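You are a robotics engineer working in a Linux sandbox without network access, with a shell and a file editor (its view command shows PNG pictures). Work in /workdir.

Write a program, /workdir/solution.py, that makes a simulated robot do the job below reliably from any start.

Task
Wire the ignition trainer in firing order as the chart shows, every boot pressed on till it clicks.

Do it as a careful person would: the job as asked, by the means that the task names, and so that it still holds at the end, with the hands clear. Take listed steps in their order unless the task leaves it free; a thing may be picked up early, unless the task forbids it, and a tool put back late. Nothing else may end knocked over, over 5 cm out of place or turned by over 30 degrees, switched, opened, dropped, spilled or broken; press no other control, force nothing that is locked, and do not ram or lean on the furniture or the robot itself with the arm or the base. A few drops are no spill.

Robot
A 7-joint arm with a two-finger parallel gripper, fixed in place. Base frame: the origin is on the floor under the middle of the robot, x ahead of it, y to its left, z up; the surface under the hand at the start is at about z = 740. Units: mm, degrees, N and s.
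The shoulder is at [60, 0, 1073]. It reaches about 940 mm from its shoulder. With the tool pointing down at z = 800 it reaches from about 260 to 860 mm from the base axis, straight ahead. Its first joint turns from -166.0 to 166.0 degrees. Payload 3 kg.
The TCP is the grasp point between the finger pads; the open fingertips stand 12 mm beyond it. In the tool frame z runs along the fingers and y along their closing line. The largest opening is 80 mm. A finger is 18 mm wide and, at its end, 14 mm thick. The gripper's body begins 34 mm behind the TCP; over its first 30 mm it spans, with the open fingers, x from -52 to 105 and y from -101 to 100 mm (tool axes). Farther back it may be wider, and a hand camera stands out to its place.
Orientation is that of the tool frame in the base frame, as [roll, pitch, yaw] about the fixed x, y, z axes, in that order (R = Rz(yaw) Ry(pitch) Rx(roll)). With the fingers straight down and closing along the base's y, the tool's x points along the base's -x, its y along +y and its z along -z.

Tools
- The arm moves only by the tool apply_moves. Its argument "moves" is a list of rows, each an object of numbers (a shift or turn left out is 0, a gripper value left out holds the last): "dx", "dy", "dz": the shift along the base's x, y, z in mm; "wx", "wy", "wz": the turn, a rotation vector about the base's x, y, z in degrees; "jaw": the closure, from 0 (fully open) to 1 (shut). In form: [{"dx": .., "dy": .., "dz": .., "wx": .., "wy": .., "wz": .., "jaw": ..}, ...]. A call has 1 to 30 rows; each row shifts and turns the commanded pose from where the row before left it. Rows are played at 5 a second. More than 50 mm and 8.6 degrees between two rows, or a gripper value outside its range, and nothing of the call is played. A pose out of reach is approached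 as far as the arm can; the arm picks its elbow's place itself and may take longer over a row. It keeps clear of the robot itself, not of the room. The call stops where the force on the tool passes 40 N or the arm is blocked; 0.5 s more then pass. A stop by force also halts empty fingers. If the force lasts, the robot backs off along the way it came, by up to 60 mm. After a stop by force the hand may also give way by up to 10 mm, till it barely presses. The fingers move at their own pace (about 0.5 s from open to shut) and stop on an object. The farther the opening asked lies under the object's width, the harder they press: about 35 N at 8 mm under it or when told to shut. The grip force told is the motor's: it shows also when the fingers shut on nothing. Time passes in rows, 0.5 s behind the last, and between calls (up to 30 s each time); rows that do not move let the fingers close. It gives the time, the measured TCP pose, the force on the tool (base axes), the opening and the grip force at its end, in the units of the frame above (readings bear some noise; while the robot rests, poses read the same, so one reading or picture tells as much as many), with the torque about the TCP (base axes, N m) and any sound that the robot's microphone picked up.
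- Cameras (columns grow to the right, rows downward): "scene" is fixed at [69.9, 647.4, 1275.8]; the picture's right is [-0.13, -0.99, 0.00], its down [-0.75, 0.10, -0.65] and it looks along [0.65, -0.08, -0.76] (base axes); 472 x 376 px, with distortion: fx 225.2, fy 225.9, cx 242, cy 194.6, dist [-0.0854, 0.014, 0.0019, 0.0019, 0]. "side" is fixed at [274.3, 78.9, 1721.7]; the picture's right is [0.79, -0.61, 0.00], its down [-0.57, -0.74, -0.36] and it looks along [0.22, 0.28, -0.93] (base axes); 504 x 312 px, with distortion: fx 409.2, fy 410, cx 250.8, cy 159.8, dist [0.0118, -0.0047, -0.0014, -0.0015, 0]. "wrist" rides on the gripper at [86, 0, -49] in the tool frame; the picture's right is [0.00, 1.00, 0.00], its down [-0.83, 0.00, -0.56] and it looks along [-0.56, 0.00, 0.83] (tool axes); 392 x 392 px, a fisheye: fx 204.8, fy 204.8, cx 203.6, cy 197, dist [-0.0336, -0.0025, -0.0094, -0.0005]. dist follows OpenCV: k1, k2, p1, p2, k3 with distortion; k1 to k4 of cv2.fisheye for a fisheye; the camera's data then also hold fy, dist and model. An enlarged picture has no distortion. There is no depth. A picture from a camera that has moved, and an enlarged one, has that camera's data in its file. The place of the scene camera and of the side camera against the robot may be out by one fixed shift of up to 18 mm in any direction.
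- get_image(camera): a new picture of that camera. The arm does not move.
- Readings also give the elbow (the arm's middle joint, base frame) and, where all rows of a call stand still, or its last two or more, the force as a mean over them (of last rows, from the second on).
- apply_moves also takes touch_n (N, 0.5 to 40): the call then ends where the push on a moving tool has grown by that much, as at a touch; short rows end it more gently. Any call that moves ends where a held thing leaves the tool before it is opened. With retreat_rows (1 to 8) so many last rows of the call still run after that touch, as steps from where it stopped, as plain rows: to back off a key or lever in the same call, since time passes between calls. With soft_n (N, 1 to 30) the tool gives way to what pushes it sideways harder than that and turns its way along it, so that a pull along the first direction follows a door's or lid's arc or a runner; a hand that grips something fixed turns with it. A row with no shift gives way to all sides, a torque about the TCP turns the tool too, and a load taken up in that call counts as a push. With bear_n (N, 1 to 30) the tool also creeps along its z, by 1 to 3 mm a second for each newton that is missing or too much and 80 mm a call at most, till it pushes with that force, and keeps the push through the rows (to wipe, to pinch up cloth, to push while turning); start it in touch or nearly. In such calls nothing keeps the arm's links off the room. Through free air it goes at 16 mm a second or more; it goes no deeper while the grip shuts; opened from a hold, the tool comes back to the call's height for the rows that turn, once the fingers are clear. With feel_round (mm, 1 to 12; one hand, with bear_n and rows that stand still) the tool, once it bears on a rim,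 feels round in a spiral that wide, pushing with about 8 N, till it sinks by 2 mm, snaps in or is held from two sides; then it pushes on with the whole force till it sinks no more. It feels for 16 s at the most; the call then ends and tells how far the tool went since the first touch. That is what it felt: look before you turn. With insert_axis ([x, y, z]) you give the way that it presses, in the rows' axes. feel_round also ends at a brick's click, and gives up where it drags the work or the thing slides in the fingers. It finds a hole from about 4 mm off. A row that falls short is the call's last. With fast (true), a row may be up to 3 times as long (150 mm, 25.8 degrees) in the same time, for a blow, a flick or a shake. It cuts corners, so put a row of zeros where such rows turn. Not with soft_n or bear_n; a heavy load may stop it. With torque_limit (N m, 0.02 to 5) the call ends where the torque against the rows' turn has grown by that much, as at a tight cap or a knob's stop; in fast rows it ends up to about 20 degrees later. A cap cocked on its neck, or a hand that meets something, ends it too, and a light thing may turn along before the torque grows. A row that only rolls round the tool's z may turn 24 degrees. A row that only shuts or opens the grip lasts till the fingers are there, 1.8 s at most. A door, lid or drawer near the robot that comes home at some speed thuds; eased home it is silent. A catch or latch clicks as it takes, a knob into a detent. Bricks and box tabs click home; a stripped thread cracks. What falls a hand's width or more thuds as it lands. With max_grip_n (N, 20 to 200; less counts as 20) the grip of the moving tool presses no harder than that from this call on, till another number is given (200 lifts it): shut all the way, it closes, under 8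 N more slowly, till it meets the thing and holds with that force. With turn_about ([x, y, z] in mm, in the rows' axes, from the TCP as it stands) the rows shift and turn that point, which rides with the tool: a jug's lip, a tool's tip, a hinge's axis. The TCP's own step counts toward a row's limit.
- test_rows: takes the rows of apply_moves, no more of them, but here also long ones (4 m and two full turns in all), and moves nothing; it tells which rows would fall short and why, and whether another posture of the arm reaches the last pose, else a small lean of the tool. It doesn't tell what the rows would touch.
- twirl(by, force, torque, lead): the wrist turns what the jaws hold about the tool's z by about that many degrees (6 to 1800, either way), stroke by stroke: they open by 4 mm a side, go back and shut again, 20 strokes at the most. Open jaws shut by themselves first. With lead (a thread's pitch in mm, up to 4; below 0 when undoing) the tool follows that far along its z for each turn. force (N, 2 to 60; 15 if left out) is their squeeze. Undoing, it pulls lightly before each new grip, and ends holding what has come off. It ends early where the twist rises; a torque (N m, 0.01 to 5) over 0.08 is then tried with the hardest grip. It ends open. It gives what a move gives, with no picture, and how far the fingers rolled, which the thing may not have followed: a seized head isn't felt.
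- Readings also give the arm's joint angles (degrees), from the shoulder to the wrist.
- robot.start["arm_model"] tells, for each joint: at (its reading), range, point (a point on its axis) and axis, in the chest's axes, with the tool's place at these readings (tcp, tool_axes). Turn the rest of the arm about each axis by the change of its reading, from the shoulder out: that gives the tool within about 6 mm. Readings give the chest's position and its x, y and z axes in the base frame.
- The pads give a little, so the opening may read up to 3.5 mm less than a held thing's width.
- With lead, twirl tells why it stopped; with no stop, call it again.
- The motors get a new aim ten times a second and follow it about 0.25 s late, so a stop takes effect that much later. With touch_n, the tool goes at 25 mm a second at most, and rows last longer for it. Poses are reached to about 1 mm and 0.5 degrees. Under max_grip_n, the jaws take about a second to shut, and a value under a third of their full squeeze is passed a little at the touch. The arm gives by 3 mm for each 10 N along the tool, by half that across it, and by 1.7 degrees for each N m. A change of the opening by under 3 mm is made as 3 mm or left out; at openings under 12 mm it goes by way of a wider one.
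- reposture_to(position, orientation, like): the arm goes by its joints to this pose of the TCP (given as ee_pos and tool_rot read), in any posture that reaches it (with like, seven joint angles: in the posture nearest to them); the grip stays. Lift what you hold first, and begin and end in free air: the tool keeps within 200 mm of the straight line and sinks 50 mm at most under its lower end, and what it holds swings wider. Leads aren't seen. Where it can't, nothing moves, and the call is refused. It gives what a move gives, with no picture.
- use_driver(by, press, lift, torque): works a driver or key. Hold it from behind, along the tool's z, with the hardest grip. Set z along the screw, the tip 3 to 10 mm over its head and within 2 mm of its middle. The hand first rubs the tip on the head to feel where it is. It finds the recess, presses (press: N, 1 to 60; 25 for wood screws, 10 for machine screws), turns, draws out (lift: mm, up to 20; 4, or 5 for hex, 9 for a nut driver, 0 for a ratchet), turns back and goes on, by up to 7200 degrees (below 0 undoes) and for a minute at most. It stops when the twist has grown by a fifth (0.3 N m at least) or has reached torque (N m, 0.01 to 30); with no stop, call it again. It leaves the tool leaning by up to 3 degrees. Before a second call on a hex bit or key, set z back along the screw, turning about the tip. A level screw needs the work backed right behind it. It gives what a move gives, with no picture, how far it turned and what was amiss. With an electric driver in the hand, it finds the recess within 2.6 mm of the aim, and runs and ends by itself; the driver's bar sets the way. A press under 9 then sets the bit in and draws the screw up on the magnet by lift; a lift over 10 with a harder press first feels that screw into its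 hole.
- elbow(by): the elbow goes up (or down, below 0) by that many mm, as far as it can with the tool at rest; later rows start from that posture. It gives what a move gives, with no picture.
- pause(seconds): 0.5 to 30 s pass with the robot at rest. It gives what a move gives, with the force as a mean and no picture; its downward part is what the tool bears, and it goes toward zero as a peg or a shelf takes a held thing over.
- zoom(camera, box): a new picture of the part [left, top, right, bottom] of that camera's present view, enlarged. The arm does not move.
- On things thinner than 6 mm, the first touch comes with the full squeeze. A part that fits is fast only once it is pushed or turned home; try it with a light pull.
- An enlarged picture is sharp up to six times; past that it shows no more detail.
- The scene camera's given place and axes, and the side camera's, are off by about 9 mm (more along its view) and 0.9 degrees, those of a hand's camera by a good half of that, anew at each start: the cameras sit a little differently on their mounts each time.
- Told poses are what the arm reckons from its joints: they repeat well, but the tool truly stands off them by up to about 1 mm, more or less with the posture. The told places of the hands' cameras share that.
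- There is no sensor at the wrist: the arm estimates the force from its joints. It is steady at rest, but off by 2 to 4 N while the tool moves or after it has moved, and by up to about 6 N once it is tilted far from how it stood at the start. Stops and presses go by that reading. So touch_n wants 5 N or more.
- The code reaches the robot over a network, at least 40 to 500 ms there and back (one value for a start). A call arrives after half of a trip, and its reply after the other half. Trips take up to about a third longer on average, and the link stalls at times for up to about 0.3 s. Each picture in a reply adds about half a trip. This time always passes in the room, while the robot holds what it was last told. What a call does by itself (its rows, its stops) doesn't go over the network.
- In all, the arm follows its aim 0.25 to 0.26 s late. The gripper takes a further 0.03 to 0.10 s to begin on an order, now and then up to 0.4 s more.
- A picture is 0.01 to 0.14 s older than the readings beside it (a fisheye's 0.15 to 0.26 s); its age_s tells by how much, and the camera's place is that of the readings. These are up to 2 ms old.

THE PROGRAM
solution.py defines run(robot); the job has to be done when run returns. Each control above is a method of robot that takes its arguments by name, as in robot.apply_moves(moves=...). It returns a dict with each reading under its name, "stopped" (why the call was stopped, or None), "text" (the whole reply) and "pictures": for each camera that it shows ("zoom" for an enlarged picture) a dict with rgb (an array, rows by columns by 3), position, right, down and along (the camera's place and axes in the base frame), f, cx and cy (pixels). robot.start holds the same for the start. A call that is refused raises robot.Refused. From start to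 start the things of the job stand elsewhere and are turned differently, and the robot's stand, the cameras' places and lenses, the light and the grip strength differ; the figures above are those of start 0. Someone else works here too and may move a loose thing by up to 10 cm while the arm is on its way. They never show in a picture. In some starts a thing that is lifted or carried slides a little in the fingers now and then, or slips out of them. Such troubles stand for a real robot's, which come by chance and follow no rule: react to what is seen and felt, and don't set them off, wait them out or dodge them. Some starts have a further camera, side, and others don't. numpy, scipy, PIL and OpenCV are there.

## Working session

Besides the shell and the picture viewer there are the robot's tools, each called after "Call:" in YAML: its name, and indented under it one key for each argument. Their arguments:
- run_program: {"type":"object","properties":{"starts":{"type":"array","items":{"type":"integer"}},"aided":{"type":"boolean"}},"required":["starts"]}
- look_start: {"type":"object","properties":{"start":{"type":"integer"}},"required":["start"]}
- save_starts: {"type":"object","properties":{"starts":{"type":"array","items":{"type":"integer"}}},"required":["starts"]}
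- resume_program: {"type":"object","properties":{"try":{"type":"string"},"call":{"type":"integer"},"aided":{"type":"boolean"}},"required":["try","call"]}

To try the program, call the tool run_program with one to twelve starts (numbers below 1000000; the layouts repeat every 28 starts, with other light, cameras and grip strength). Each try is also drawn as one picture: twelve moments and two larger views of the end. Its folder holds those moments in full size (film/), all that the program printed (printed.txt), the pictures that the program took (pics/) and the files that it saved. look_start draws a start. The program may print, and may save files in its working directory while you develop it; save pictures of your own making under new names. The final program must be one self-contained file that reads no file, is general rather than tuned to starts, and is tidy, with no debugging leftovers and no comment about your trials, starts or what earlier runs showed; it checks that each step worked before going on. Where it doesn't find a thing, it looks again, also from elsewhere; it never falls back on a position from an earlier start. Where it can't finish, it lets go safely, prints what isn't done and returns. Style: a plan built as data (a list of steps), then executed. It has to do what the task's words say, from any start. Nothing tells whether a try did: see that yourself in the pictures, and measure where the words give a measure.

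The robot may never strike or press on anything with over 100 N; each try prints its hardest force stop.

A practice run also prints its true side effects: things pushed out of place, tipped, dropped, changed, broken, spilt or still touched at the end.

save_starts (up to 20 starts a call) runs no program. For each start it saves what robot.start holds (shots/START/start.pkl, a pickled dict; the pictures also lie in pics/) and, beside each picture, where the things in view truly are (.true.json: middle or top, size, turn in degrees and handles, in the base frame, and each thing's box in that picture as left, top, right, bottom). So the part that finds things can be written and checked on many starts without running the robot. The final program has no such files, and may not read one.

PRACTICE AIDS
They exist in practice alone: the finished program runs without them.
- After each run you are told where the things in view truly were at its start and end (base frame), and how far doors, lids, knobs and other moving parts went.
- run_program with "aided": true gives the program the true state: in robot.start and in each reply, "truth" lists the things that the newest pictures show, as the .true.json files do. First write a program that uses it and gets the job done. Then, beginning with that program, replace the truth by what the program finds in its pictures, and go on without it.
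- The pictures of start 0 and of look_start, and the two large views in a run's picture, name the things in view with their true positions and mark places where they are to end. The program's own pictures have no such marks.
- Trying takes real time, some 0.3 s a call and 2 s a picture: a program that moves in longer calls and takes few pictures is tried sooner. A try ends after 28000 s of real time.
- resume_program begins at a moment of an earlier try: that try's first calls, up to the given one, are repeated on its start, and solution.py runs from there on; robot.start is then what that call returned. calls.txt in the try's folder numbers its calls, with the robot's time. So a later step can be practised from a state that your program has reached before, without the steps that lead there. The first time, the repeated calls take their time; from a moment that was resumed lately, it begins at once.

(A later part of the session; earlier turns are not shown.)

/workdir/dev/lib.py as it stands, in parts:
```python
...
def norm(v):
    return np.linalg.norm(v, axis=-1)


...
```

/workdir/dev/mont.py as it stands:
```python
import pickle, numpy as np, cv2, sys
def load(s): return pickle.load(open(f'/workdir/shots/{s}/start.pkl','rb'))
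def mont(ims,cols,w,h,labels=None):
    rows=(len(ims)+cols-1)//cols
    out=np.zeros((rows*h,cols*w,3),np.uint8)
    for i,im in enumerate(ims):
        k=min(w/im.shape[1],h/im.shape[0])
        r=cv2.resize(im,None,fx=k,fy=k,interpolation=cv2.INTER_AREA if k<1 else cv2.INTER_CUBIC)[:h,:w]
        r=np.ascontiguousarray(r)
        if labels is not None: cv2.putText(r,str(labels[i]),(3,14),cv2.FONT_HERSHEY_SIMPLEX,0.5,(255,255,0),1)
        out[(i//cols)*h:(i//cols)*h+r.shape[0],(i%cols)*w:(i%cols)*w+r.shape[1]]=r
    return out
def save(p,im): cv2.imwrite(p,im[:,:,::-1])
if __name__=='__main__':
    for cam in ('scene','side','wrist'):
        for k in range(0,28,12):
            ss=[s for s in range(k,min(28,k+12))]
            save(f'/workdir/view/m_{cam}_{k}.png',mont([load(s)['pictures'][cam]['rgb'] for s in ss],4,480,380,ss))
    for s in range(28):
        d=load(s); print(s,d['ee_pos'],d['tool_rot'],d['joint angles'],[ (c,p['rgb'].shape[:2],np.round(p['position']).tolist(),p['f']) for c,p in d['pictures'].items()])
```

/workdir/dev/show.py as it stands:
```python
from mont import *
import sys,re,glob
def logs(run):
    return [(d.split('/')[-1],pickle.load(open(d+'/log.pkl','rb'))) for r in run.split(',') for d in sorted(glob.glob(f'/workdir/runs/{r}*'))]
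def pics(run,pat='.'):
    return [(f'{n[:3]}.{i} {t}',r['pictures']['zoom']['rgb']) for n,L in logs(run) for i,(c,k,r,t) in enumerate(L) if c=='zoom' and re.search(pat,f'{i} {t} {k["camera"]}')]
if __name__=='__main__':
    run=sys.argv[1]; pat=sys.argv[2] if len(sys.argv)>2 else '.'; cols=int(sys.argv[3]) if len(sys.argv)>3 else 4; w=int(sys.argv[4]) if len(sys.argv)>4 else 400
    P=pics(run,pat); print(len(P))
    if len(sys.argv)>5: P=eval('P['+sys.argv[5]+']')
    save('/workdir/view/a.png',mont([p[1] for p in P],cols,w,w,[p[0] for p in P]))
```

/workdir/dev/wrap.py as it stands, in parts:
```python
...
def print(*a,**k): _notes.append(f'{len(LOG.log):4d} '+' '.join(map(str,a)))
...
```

```bash
cd /workdir; for s in 54 58 61; do echo == $s; grep -h -E 'STEP|setback|FAULT|faults|left|trouble|missed' runs/038_start$s/notes.txt | cut -c1-130; done
```

```text
== 54
  29 STEP plug 1
  29 !! faults {'plug 1': 6, 'tower 2': 2}
  60 FAULT [-108.  109.  319.] 0.0
  61 trouble: the cable slipped out
  62 setback: the cable slipped out
  84 STEP plug 1
 152 STEP tower 1
 193 trouble: the boot does not hold still in the fingers
 196 setback: the boot does not hold still in the fingers
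 217 STEP tower 1
 271 STEP plug 2
 340 STEP tower 2
 367 FAULT [ 26. -25. 218.] 5.7
 397 STEP plug 3
 453 STEP tower 3
 501 STEP middle tower
 551 STEP plug 4
 580 setback: no loose long boot was found
 599 STEP plug 4
 642 setback: no loose long boot was found
 662 STEP plug 4
 703 setback: no loose long boot was found
 723 STEP plug 4
 764 setback: no loose long boot was found
 784 STEP plug 4
 826 setback: no loose long boot was found
 846 STEP plug 4
 887 setback: no loose long boot was found
 890 !! left ['plug 4', 'tower 4']
== 58
  29 STEP plug 1
  29 !! faults {'plug 2': 5, 'middle tower': 3}
  83 STEP tower 1
 137 STEP plug 2
 167 FAULT [-55. 115. 400.] 0.0
 168 trouble: the cable slipped out
 169 setback: the cable slipped out
 190 STEP plug 2
 204 setback: there is no room to pinch the cable
 224 STEP plug 2
 308 STEP tower 2
 324 setback: the lead could not be followed to its free end
 343 STEP tower 2
 359 setback: the lead could not be followed to its free end
 379 STEP tower 2
 395 setback: the lead could not be followed to its free end
 414 STEP tower 2
 435 setback: the fingers did not close on one cable
 455 STEP tower 2
 502 STEP plug 3
 558 STEP tower 3
 604 STEP middle tower
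 635 FAULT [ 62.  20. 190.] 5.7
 638 trouble: the boot does not show below the fingers
 641 setback: the boot does not show below the fingers
 661 STEP middle tower
 681 setback: the short boot is not where it was seen
 684 !! left ['middle tower', 'plug 4', 'tower 4']
== 61
  29 STEP plug 1
  29 !! faults {'plug 4': 7, 'middle tower': 4}
  83 STEP tower 1
 137 STEP plug 2
 187   missed
 191 trouble: the boot does not show below the fingers
 196 setback: the boot does not show below the fingers
 218 STEP plug 2
 297 STEP tower 2
 318 setback: the fingers did not close on one cable
 340 STEP tower 2
 356 setback: the lead could not be followed to its free end
 377 STEP tower 2
 401 trouble: the arm did not get there (stopped in row 7: the force on the tool passed its limit at 49 N (the readings are from a
 404 setback: the arm did not get there (stopped in row 7: the force on the tool passed its limit at 49 N (the readings are from a
 426 STEP tower 2
 465 trouble: the cable slipped out
 466 setback: the cable slipped out
 488 STEP tower 2
 534 STEP plug 3
 594 STEP tower 3
 647 STEP middle tower
 681 FAULT [  9.   2. 186.] 6.0
 706 STEP plug 4
 743 FAULT [106. 110. 189.] 0.0
 744 trouble: the cable slipped out
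 745 setback: the cable slipped out
 767 STEP plug 4
 828 trouble: the boot does not hold still in the fingers
 832 setback: the boot does not hold still in the fingers
 854 STEP plug 4
 898 setback: no loose long boot was found
 901 !! left ['plug 4', 'tower 4']
```

```bash
cd /workdir; sed -n '/137 STEP plug 2/,/534 STEP/p' runs/038_start61/notes.txt | cut -c1-170; PYTHONPATH=dev python dev/show.py 038_start61 '^(1[4-9][0-9]) (held|close|missed|trouble|pinched|hung|slid)' 5 320
```

```text
 137 STEP plug 2
 139   reposture [ 80.   8.  23. 107.  -4.  66.  88.] [101.   8.  -0. 107.  -0.  65.  86.]
 151   seen long [-262.   94.    8.] [ 0.86 -0.51  0.02] 0.69
 151   seen short [-226.  171.   10.] [ 0.85 -0.53  0.02] 0.68
 151   showing 0.8
 151   cable [[-289.0, 111.0, 7.0], [-303.0, 119.0, 6.0], [-317.0, 127.0, 3.0], [-330.0, 136.0, 2.0], [-344.0, 144.0, 1.0]]
 151   grasp [-307.  121.   16.] side [0. 0. 1.] y [ 0.1 -1.   0. ] 20.0 52 40 (20, 34, 22, -8, 80) 83
 156   close [-262.    93.4    8.4] [ 0.86 -0.51  0.01] [0.22, 0.6]
 158   pinched 5.8 [-0.3 -0.1  0.4] [-1.4  0.4  2. ]
 159   azimuth 395
 167   held [11.7  0.4 20.4] [ 0.9  -0.02  0.44] 0.68 [-51.8 118.6 243.1] 13
 167   azimuth 395
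 170   held [11.7  0.3 20.1] [ 0.89 -0.03  0.46] 0.68 [-56.6 114.2 114.8] 15
 173   held [11.9  0.2 20.1] [ 0.88 -0.03  0.47] 0.68 [-55.7 114.7 103.7] 16
 175     10.6 [ 1.   1.  -1.9] 5.8 
 176     12.6 [1.4 1.4 2.7] 5.8 
 177     14.7 [0.1 0.8 4.4] 5.8 
 178     17.1 [-1.4  1.2  6.5] 5.8 
 179     19.6 [-1.   1.   6.8] 5.8 
 180     21.8 [-1.1  2.   9.3] 5.8 
 181     23.1 [-1.4  2.1 11.2] 5.8 
 182     25.1 [-0.7  2.1 13.3] 5.8 
 183     28.0 [ 1.   2.5 14.8] 5.8 
 184     31.4 [ 2.2  2.9 15.3] 5.8 
 185     34.8 [ 4.   3.2 14.5] 5.8 
 186     37.4 [ 4.1  3.4 13.2] 5.8 
 187   missed
 191   held [22.6  9.4  7. ] [0.91 0.28 0.32] 0.29 [-33.9 111.4  93.6] 7
 191 trouble: the boot does not show below the fingers
 196 setback: the boot does not show below the fingers
 201   reposture [100.  -6. -25. 123.  -8.  63. 103.] [ 74.  -5.  -0. 123.  -5.  63. 101.]
 214   reposture [ 87. -20. -35. 135.  -8.  59. -58.] [ 50. -16.   0. 135.   5.  59. -68.]
 218   inspect plug 1 [0.6 1.  1.  1. ] -1.6
 218   inspect tower 1 [0.9 1.  1.  1. ] -2.8
 218 STEP plug 2
 220   reposture [ 44.  -3.  35. 120.   2.  62. 107.] [ 80.  -3.   0. 120.   0.  62. 109.]
 229   reposture [ 86. -35. -36. 144. -21.  67. -37.] [ 46. -28.  -0. 145.   0.  63. -55.]
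 233   seen long [-40.  80.  47.] [-1.   -0.05 -0.  ] 0.41
 233   showing 0.03
 235   reposture [ 65.  24.  43.  92. -17.  72. 116.] [101.  18.  -0.  92.  -0.  70. 106.]
 247   seen long [-275.  112.   14.] [ 0.83 -0.49 -0.27] 0.68
 247   seen short [-269.   67.   10.] [0.99 0.15 0.02] 0.66
 247   showing 0.74
 247   cable [[-301.0, 128.0, 23.0], [-316.0, 133.0, 25.0], [-332.0, 133.0, 21.0], [-347.0, 133.0, 16.0], [-362.0, 134.0, 11.0]]
 247   grasp [-316.  132.   26.] side [-0.07 -0.17  0.98] y [ 0.29 -0.95 -0.14] 16.0 45 34 (12, 14, 23, 4, 116) 37
 252   close [-274.6  110.9   15.6] [ 0.83 -0.5  -0.25] [0.27, 0.61]
 254   pinched 6.0 [-0.7 -0.3 -0.1] [-2.3  0.5  2.3]
 255   azimuth 395
 263   held [ 4.3  0.3 24.5] [0.24 0.05 0.97] 0.41 [-89.3  85.2 255. ] 40
 263   azimuth 395
 266   held [ 5.8  0.6 23.1] [0.23 0.07 0.97] 0.6 [-53.3 114.5 115. ] 13
 269   held [ 5.7  0.5 23.8] [0.23 0.06 0.97] 0.59 [-54.8 115.  103.1] 13
 278   held [12.3  4.4 18.9] [0.27 0.27 0.92] 0.63 [-55.7 113.3  79.6] 6
 279     10.9 [-0.4  0.2  0. ] 6.0 
 280     13.4 [-0.3 -0.4  0.2] 6.0 
 281     15.5 [-0.1 -1.   3.1] 6.0 
 282     17.1 [-0.7 -0.6  5.4] 6.0 
 283     20.3 [-0.1 -0.3  5.7] 6.0 
 284     21.5 [0.8 0.3 8.6] 6.0 
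 285     23.0 [ 2.4  0.2 10.8] 6.0 
 286     24.3 [ 2.5  0.8 13.9] 6.0 
 287     25.4 [ 2.1  0.4 17.2] 6.0 
 288     28.2 [ 1.5 -0.6 19.9] 6.0 
 289     30.6 [ 1.5 -1.6 20.3] 6.0 snap
 297 STEP tower 2
 313   arch [-54.  42.  43.] 255 0.86 off 8.0 0.62
 313   grasp [-66.   4. 112.] side [0.62 0.57 0.54] y [ 0.74 -0.66 -0.14] 80.0 45 24 (10, -9, 1, -24, 110) 159
 318   pinched 0.0 [0.8 1.1 1.5] [1.9 2.6 6.3]
 318 setback: the fingers did not close on one cable
 323   reposture [ 41.  -6.  31. 123.  -2.  63.  99.] [ 74.  -5.  -0. 123.  -6.  63. 101.]
 336   reposture [ 87. -20. -35. 135.  -8.  59. -58.] [ 50. -16.   0. 135.   5.  59. -68.]
 340   inspect plug 1 [0.8 1.  1.  1. ] -2.4
 340   inspect tower 1 [0.7 1.  1.  1. ] -1.0
 340   inspect plug 2 [1. 1. 1. 1.] -0.8
 340 STEP tower 2
 356   arch [-178.  -71.   44.] 251 0.85 off 11.0 0.27
 356 setback: the lead could not be followed to its free end
 360   reposture [ 50.  -5.  23. 123.  -3.  63. 100.] [ 74.  -5.  -0. 123.  -6.  63. 101.]
 373   reposture [ 87. -19. -35. 135.  -8.  60. -58.] [ 50. -16.   0. 135.   5.  59. -68.]
 377   inspect plug 1 [0.7 1.  1.  1. ] -2.0
 377   inspect tower 1 [0.7 1.  1.  1. ] -1.3
 377   inspect plug 2 [1. 1. 1. 1.] -1.0
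 377 STEP tower 2
 393   arch [-57.  40.  41.] 251 0.85 off 12.0 0.61
 393   grasp [-75.  -3. 115.] side [0.7  0.35 0.63] y [ 0.59 -0.78 -0.22] 88.0 45 24 (8, -8, 1, -15, 130) 156
 398   pinched 5.5 [ 2.  1. -0.] [2.1 0.7 4.9]
 399   azimuth 385
 401 trouble: the arm did not get there (stopped in row 7: the force on the tool passed its limit at 49 N (the readings are from after the stop); the commanded pose is no
 404 setback: the arm did not get there (stopped in row 7: the force on the tool passed its limit at 49 N (the readings are from after the stop); the commanded pose is no
 409   reposture [ 27.  -7.  45. 122.  -0.  63.  97.] [ 74.  -5.  -0. 122.  -5.  64. 101.]
 422   reposture [ 87. -19. -35. 135.  -8.  59. -58.] [ 50. -16.   0. 135.   5.  59. -68.]
 426   inspect plug 1 [0.7 0.8 1.  1. ] -2.4
 426   inspect tower 1 [0.6 0.7 1.  1. ] -4.4
 426   inspect plug 2 [1. 1. 1. 1.] -1.4
 426 STEP tower 2
 442   arch [-54.  37.  39.] 251 0.85 off 7.0 0.46
 442   grasp [-63.   2. 104.] side [0.32 0.67 0.67] y [ 0.94 -0.32 -0.13] 72.0 45 29 (6, -10, 5, -1, 128) 154
 447   pinched 5.8 [ 0.6  1.  -1. ] [-0.2  1.3  2.6]
 448   azimuth 385
 452   held [47.1  2.8 58.2] [0.73 0.03 0.68] 0.51 [ 21.2 -31.1 124.4] 3
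 452   azimuth 385
 455   held [47.2  3.  58.4] [0.74 0.02 0.67] 0.5 [ 26.1 -26.1 116.1] 1
 458   held [47.4  3.  58.2] [0.75 0.02 0.66] 0.49 [ 26.6 -26.1 106.2] 1
 465 trouble: the cable slipped out
 466 setback: the cable slipped out
 471   reposture [ 35.  -6.  38. 123.  -1.  63.  98.] [ 74.  -5.  -0. 123.  -5.  63. 101.]
 484   reposture [ 86. -19. -34. 135.  -7.  59. -58.] [ 50. -16.   0. 135.   5.  59. -68.]
 488   inspect plug 1 [0.7 1.  1.  1. ] -1.7
 488   inspect tower 1 [0.8 0.9 0.9 0.9] -4.7
 488   inspect plug 2 [1. 1. 1. 1.] -0.6
 488 STEP tower 2
 504   arch [  2. -28. 121.] 254 0.91 off 5.0 0.88
 504   grasp [ -4. -29. 136.] side [ 0.89 -0.02  0.45] y [-0.09 -0.98  0.15] 16.0 45 29 (19, 11, 4, 3, 190) 17
 509   pinched 6.0 [ 0.4 -0.3 -0.5] [-1.4 -0.6 -1. ]
 510   azimuth 385
 514   held [11.8  0.3 11.5] [ 0.8  -0.02  0.59] 0.55 [ 30.7 -23.1 126.6] 9
 514   azimuth 385
 517   held [11.6  0.3 11.2] [ 0.82 -0.03  0.58] 0.51 [ 25.7 -25.3 117.1] 2
 520   held [11.4  0.  11.6] [ 0.8  -0.02  0.6 ] 0.5 [ 25.2 -26.2 105.3] 1
 522     5.1 [-1.3  0.8  2.6] 6.0 
 523     7.8 [-0.5  1.5  5.6] 6.0 
 524     9.1 [-0.8  1.7  9.3] 6.0 
 525     10.1 [-0.7  0.2 14.9] 6.0 
 526     12.7 [-0.7 -0.4 16.7] 6.0 
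 527     15.3 [-0.8 -1.3 18.8] 6.0 snap
 534 STEP plug 3Traceback (most recent call last):
  File "/workdir/dev/show.py", line 1, in <module>
    from mont import *
  File "/workdir/dev/mont.py", line 1, in <module>
    import pickle, numpy as np, cv2, sys
ModuleNotFoundError: No module named 'cv2'
```

View /workdir/view/a.png

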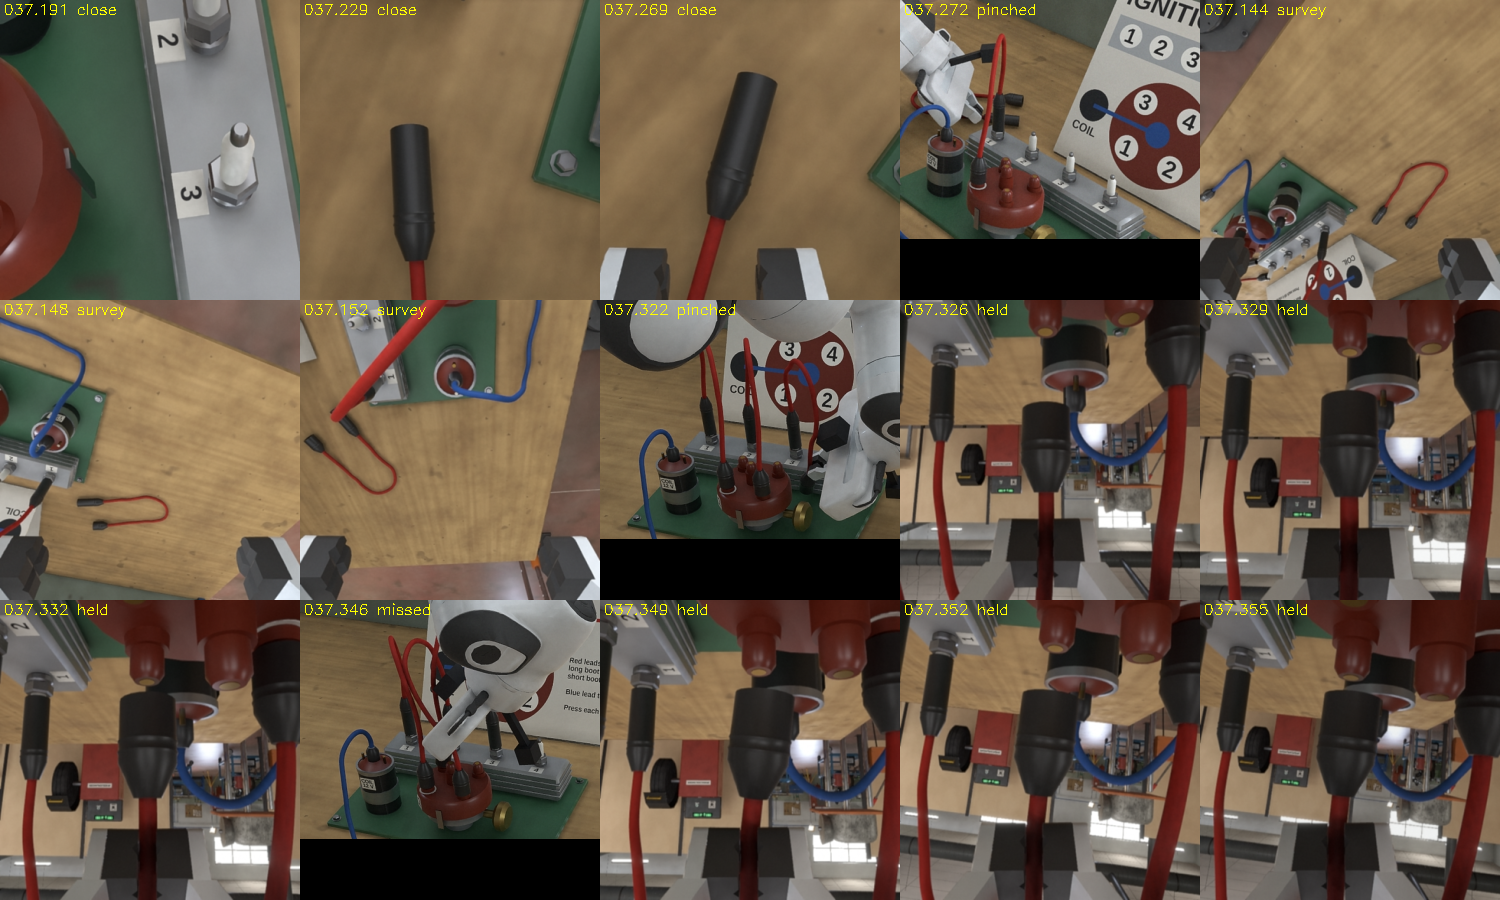

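```bash
cd /workdir; python dev/show.py 038_start61 '^(1[4-9][0-9]) (held|close|missed|trouble|pinched|hung|slid)' 4 380
```

```text
8
```

View /workdir/view/a.png

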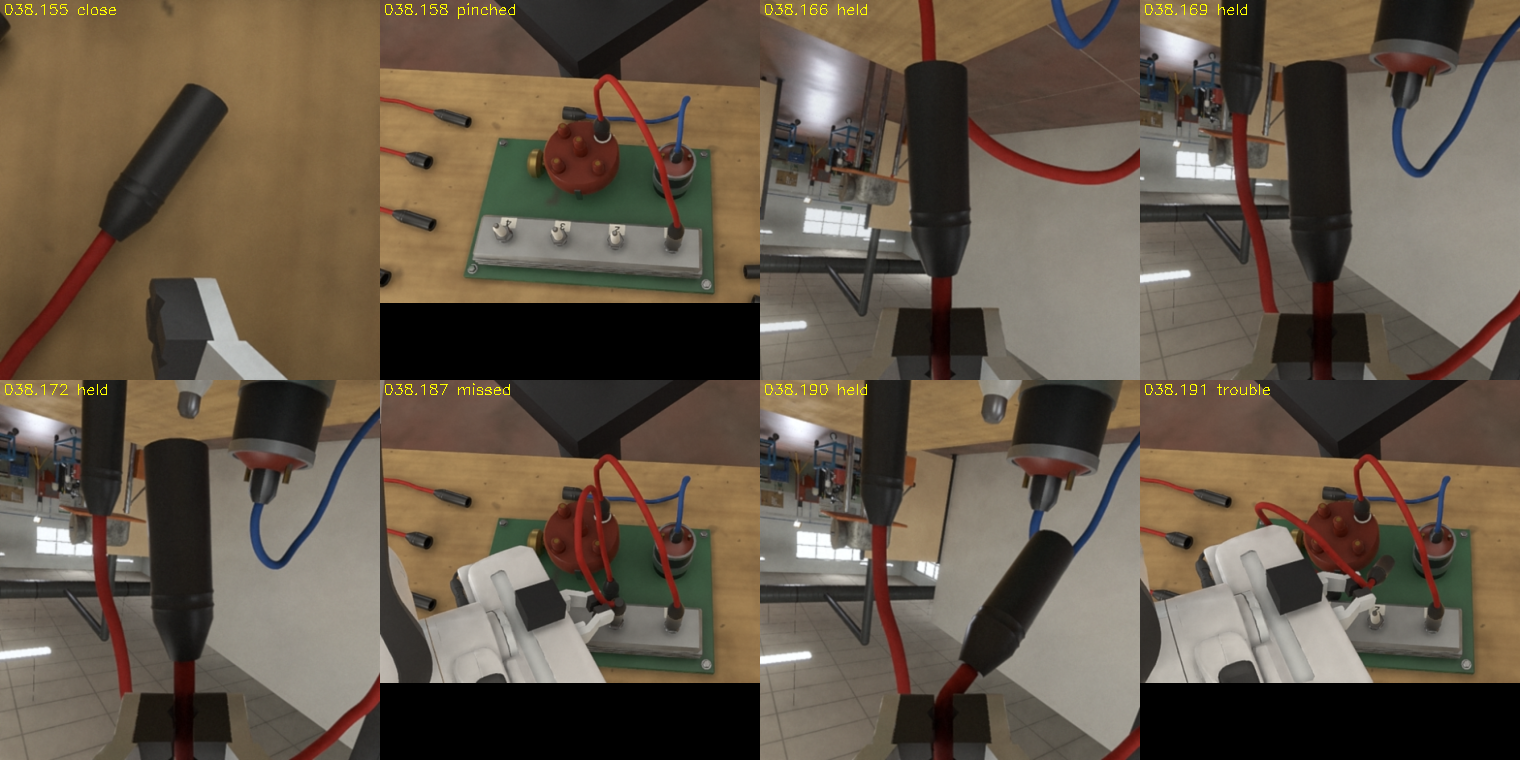

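```bash
cd /workdir; cat > dev/t35.py <<'E'
import glob,re,sys,numpy as np
rows=[]
for f in sorted(sum([glob.glob(f'/workdir/runs/{r}_*/notes.txt') for r in sys.argv[1].split(',')],[])):
    step=None; held=None; seq=[]
    def flush():
        global seq
        if seq:
            d=np.array([s[:4] for s in seq]); rows.append((f.split('/')[-2],step,held,d,seq[-1][4]))
        seq=[]
    for l in open(f):
        m=re.match(r'\s*\d+\s{5}(-?[\d.]+) \[\s*([^\]]*)\] ([\d.]+) ?(.*)',l)
        if m: seq.append((float(m[1]),*map(float,m[2].split()),'snap' in m[4])); continue
        flush()
        if 'STEP' in l: step=l.split('STEP')[1].strip()
        m=re.match(r'\s*\d+\s+held \[([^\]]*)\] \[([^\]]*)\] \S+ \[[^\]]*\] (\d+)',l)
        if m: held=(np.array(m[1].split(),float),np.array(m[2].split(),float),int(m[3]))
print(len(rows))
for kind in ('plug','tower'):
    R=[r for r in rows if kind in r[1]]
    print(kind,len(R),'missed',sum(not r[4] for r in R))
    out=[]
    for n,s,(t,a,ang),d,ok in R:
        out.append((d[-1,0],f'{n} {s:12s} reach {t@a:.0f} norm {np.linalg.norm(t):.0f} ang {ang:2d} depth {d[-1,0]:.0f} F {d[:,3].max():.0f} last {d[-3:,3].round().tolist()} lat {np.hypot(*d[-1,1:3]):.0f} {ok}'))
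    print(np.percentile([o[0] for o in out],[0,10,50,90,100]),np.percentile([r[3][:,3].max() for r in R],[0,10,50,90,100]))
    for o in sorted(out)[::-1][:14]: print(o[1])
E
python dev/t35.py 036,037,038
```

```text
246
plug 109 missed 1
[22.6  25.08 26.9  28.5  37.4 ] [15.3  16.8  19.6  23.74 32.2 ]
038_start61 plug 2       reach 20 norm 23 ang 16 depth 37 F 15 last [15.0, 14.0, 13.0] lat 5 False
037_start36 plug 4       reach 22 norm 23 ang 14 depth 31 F 25 last [20.0, 25.0, 25.0] lat 2 True
036_start21 plug 3       reach 21 norm 22 ang 12 depth 31 F 30 last [28.0, 30.0, 30.0] lat 2 True
038_start61 plug 2       reach 22 norm 23 ang  6 depth 31 F 20 last [17.0, 20.0, 20.0] lat 2 True
036_start12 plug 2       reach 16 norm 18 ang 14 depth 30 F 28 last [26.0, 27.0, 28.0] lat 3 True
036_start12 plug 4       reach 18 norm 20 ang 12 depth 30 F 25 last [22.0, 24.0, 25.0] lat 3 True
038_start61 plug 3       reach 18 norm 20 ang 12 depth 30 F 26 last [26.0, 24.0, 25.0] lat 1 True
036_start17 plug 4       reach 18 norm 20 ang 13 depth 30 F 31 last [27.0, 30.0, 31.0] lat 4 True
037_start47 plug 4       reach 18 norm 20 ang 12 depth 29 F 28 last [28.0, 27.0, 27.0] lat 1 True
036_start11 plug 1       reach 17 norm 19 ang 15 depth 29 F 28 last [24.0, 25.0, 28.0] lat 2 True
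037_start32 plug 4       reach 17 norm 18 ang 13 depth 28 F 20 last [16.0, 18.0, 20.0] lat 1 True
036_start12 plug 3       reach 16 norm 17 ang 14 depth 28 F 20 last [19.0, 18.0, 20.0] lat 3 True
037_start51 plug 4       reach 17 norm 19 ang 13 depth 28 F 22 last [20.0, 22.0, 22.0] lat 1 True
037_start41 plug 4       reach 18 norm 20 ang 10 depth 28 F 20 last [18.0, 20.0, 18.0] lat 4 True
tower 137 missed 2
[ 7.  12.5 14.6 16.4 24.6] [ 9.2  11.74 16.6  22.44 38.5 ]
036_start12 tower 2      reach 18 norm 18 ang  2 depth 25 F 19 last [16.0, 18.0, 19.0] lat 3 False
037_start48 tower 3      reach 21 norm 24 ang  1 depth 21 F 38 last [35.0, 36.0, 38.0] lat 2 True
037_start42 tower 3      reach 20 norm 22 ang  2 depth 20 F 34 last [32.0, 34.0, 34.0] lat 1 True
037_start43 tower 3      reach 21 norm 23 ang  2 depth 18 F 24 last [17.0, 20.0, 24.0] lat 4 True
038_start54 tower 3      reach 23 norm 24 ang  2 depth 18 F 22 last [17.0, 20.0, 22.0] lat 1 True
038_start59 middle tower reach 23 norm 26 ang  3 depth 17 F 16 last [14.0, 15.0, 16.0] lat 1 True
037_start41 tower 3      reach 20 norm 22 ang  0 depth 17 F 20 last [16.0, 17.0, 20.0] lat 4 True
037_start48 tower 4      reach 20 norm 20 ang  2 depth 17 F 20 last [14.0, 15.0, 20.0] lat 1 True
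037_start46 middle tower reach 18 norm 21 ang  3 depth 17 F 19 last [15.0, 17.0, 19.0] lat 2 True
037_start34 middle tower reach 19 norm 22 ang  4 depth 17 F 26 last [26.0, 22.0, 26.0] lat 2 True
038_start58 tower 2      reach 20 norm 22 ang  1 depth 16 F 22 last [18.0, 22.0, 21.0] lat 2 True
038_start56 tower 4      reach 18 norm 20 ang  3 depth 16 F 20 last [17.0, 20.0, 19.0] lat 3 True
038_start55 tower 3      reach 16 norm 17 ang  5 depth 16 F 29 last [26.0, 27.0, 29.0] lat 4 True
037_start40 tower 3      reach 22 norm 23 ang  0 depth 16 F 17 last [12.0, 16.0, 17.0] lat 2 True
```

```bash
cd /workdir; sed -n '/ 84 STEP/,/ 152 STEP/p' runs/038_start54/notes.txt | grep -E 'seen|showing|grasp' | cut -c1-170; sed -n '/599 STEP/,/ 723 STEP/p' runs/038_start54/notes.txt | grep -E 'seen|showing|grasp' | cut -c1-170; python dev/show.py 038_start54 '^(6[0-9]|8[0-9]|9[0-9]|60[0-9]|61[0-5]) (survey|fault)' 4 400
```

```text
 112   seen long [-266.   70.    8.] [ 0.87 -0.49  0.04] 0.63
 112   seen short [-233.  147.   10.] [ 0.86 -0.51  0.05] 0.62
 112   showing 0.76
 112   grasp [-308.   92.   16.] side [0. 0. 1.] y [-0.28 -0.96  0.  ] 16.0 45 29 (11, 16, 39, 16, 79) 18
 676   seen short [-124.  208.   23.] [ 0.02 -0.14 -0.99] 0.5
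7
```

View /workdir/view/a.png

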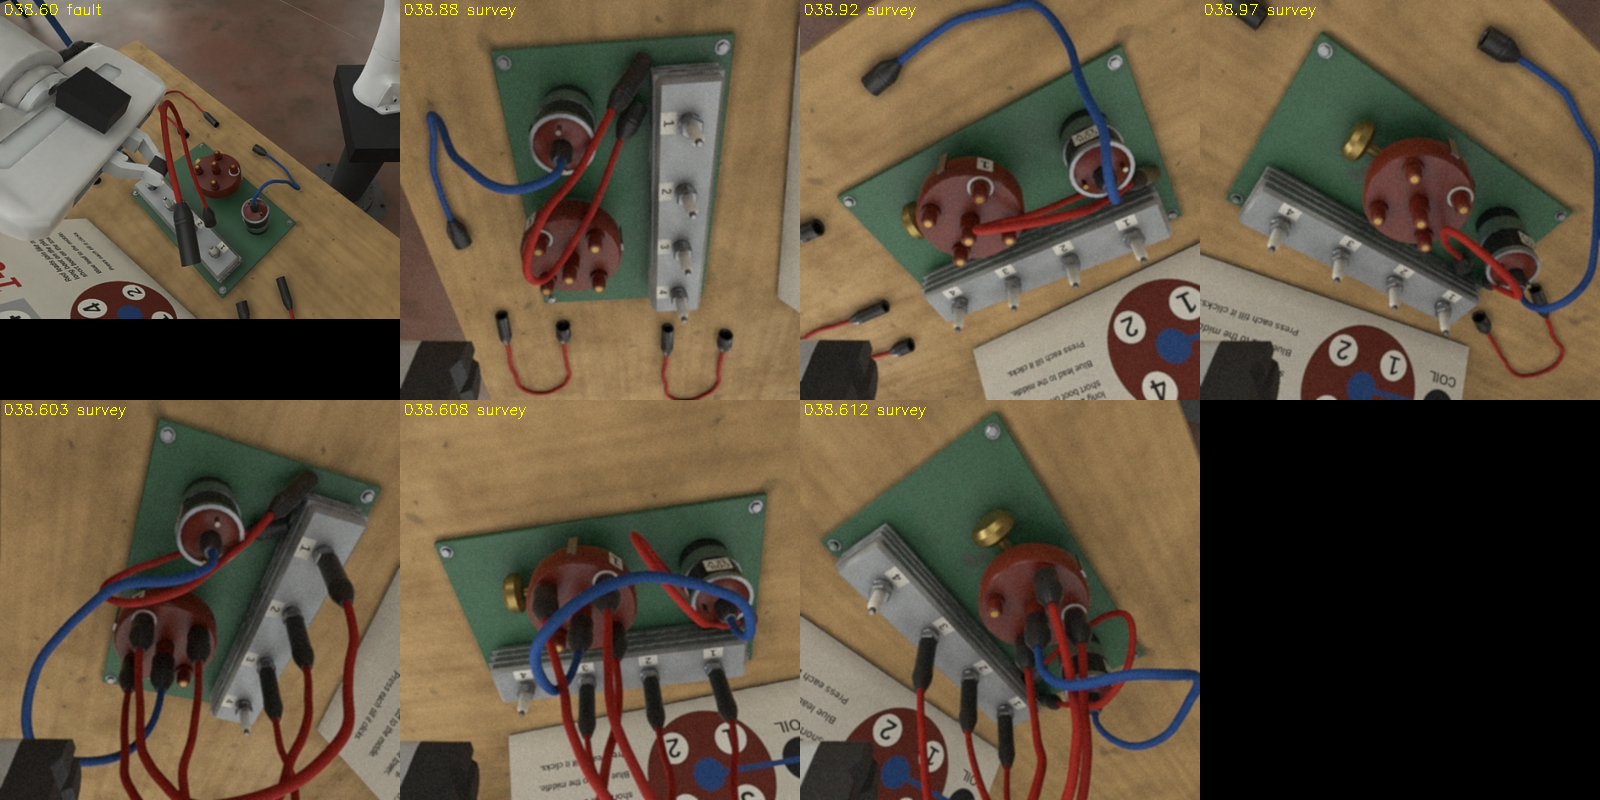

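```bash
cd /workdir; cat >> dev/t35.py <<'E'
print()
for kind,D in (('plug',25.5),('tower',12)):
    R=[r for r in rows if kind in r[1]]
    X=np.array([[t@a, t[0]*a[2]-t[2]*a[0], np.degrees(np.arctan2(a[0],a[2])), ang, d[:,3].max(), d[-1,0]-D] for n,s,(t,a,ang),d,ok in R])
    print(kind,'reach off slant ang F excess'); print(np.percentile(X,[0,10,50,90,100],axis=0).round(1))
    print(np.linalg.lstsq(np.c_[X[:,:5],np.ones(len(X))],X[:,5],rcond=None)[0].round(2))
    for x in X[np.argsort(-(X[:,5]-0.2*X[:,4]))[:8]]: print(x.round(1))
E
python dev/t35.py 036,037,038 | sed -n '/^$/,$p'; grep -h -E '^ *[0-9]+   grasp' runs/03[678]*/notes.txt | grep 'side \[ *-\?0\. *-\?0\. *1\. *\]' | sed 's/.*\] \([0-9.]* [0-9]* [0-9]*\) (.*/\1/' | sort | uniq -c | sort -rn
```

```text
plug reach off slant ang F excess
[[ 12.6 -12.1  16.4   6.   15.3  -2.9]
 [ 14.6 -10.2  43.8  12.   16.8  -0.4]
 [ 16.5  -8.1  50.3  14.   19.6   1.4]
 [ 18.4  -4.8  54.7  16.   23.7   3. ]
 [ 22.4   6.2  61.9  17.   32.2  11.9]]
[  0.7   -0.17   0.02  -0.05   0.05 -12.8 ]
[ 19.9 -12.1  61.9  16.   15.3  11.9]
[21.9  6.2 16.4  6.  20.3  5.1]
[22.4 -3.6 49.5 14.  25.4  5.7]
[18.3 -7.1 45.  12.  24.7  4.7]
[18.  -8.8 45.8 12.  25.7  4.6]
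[15.8 -8.6 52.3 14.  27.5  4.8]
[16.2 -7.4 45.4 13.  15.8  2.4]
[21.4 -6.4 52.3 12.  30.4  5.3]
tower reach off slant ang F excess
[[ 13.1 -12.7  34.8   0.    9.2  -5. ]
 [ 15.  -10.3  39.6   1.   11.7   0.5]
 [ 16.3  -6.3  52.8   3.   16.6   2.6]
 [ 21.   -1.   58.5   7.   22.4   4.4]
 [ 22.7   6.3  92.9  38.   38.5  12.6]]
[ 0.23 -0.06  0.03 -0.21  0.1  -4.09]
[18.2 -1.  50.7  2.  18.8 12.6]
[17.8 -4.5 77.9  8.  11.   4.2]
[16.5 -7.2 44.2  1.  12.   4.1]
[ 22.7 -12.4  52.8   3.   16.5   5. ]
[ 20.8 -11.6  39.7   1.   37.8   9. ]
[22.5 -8.3 39.7  2.  22.5  5.7]
[18.9 -5.4 41.8  1.  13.1  3.8]
[19.4 -8.6 54.4  2.  13.1  3.7]
     84 16.0 45 24
     22 16.0 45 29
     14 16.0 45 34
     12 20.0 45 40
      4 20.0 45 34
      3 20.0 52 40
      2 16.0 52 34
      1 40.0 45 40
      1 32.0 45 29
      1 24.0 45 34
      1 16.0 52 29
```

```bash
cd /workdir; sed -n '/ 471 STEP/,/ 545 STEP/p' runs/038_start57/notes.txt | grep -E 'seen|showing|grasp|cable' | cut -c1-190; grep calibrated runs/038_start57/notes.txt; sed -n '/ 661 STEP/,$p' runs/038_start58/notes.txt | cut -c1-190;  python dev/show.py 038_start57 '^(44[0-9]|47[0-9]|48[0-9]) (survey|fault)' 4 400
```

```text
 487   seen short [  89. -114.   10.] [ 0.96 -0.26  0.06] 0.65
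 487   showing 0.65
 487   cable [[70.0, -109.0, 9.0], [54.0, -105.0, 8.0], [39.0, -101.0, 7.0], [24.0, -96.0, 6.0], [8.0, -92.0, 5.0]]
 487 setback: there is no room to pinch the cable
 524   seen short [  89. -114.   10.] [ 0.97 -0.25  0.05] 0.65
 524   showing 0.64
 524   cable [[72.0, -109.0, 9.0], [56.0, -105.0, 9.0], [41.0, -101.0, 8.0], [25.0, -97.0, 7.0], [10.0, -93.0, 6.0]]
 524 setback: there is no room to pinch the cable
  26 calibrated 24 0.5639138344117276 [-2.13  5.76  4.94  0.05  0.24 -0.32] [394.2 366.4 741.3] -44.9101612925483
 661 STEP middle tower
 671   reposture [ 64. -53. -36. 154. -29.  76. -33.] [ 21. -43.  -0. 156.   0.  67. -60.]
 675   seen short [-30. -97.  27.] [0.85 0.36 0.39] 0.71
 675   showing 0.68
 675   cable [[-44.0, -104.0, 18.0], [-58.0, -109.0, 11.0], [-71.0, -114.0, 4.0], [-86.0, -118.0, 3.0], [-102.0, -121.0, 4.0]]
 675   grasp [ -58. -109.   16.] side [0. 0. 1.] y [ 0.55 -0.84  0.  ] 16.0 45 29 (11, 21, 33, -17, 113) 37
 677   reposture [ 30. -28.  29. 150. -42.  46. -83.] [ 61. -24.   1. 149. -55.  55. -74.]
 681   close [ -29.  -107.2   23.1] [0.94 0.33 0.07] [0.52, 0.3]
 681 setback: the short boot is not where it was seen
 684 Not done: no boot is seated on middle tower, plug 4, tower 4
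 684 !! left ['middle tower', 'plug 4', 'tower 4']
4
```

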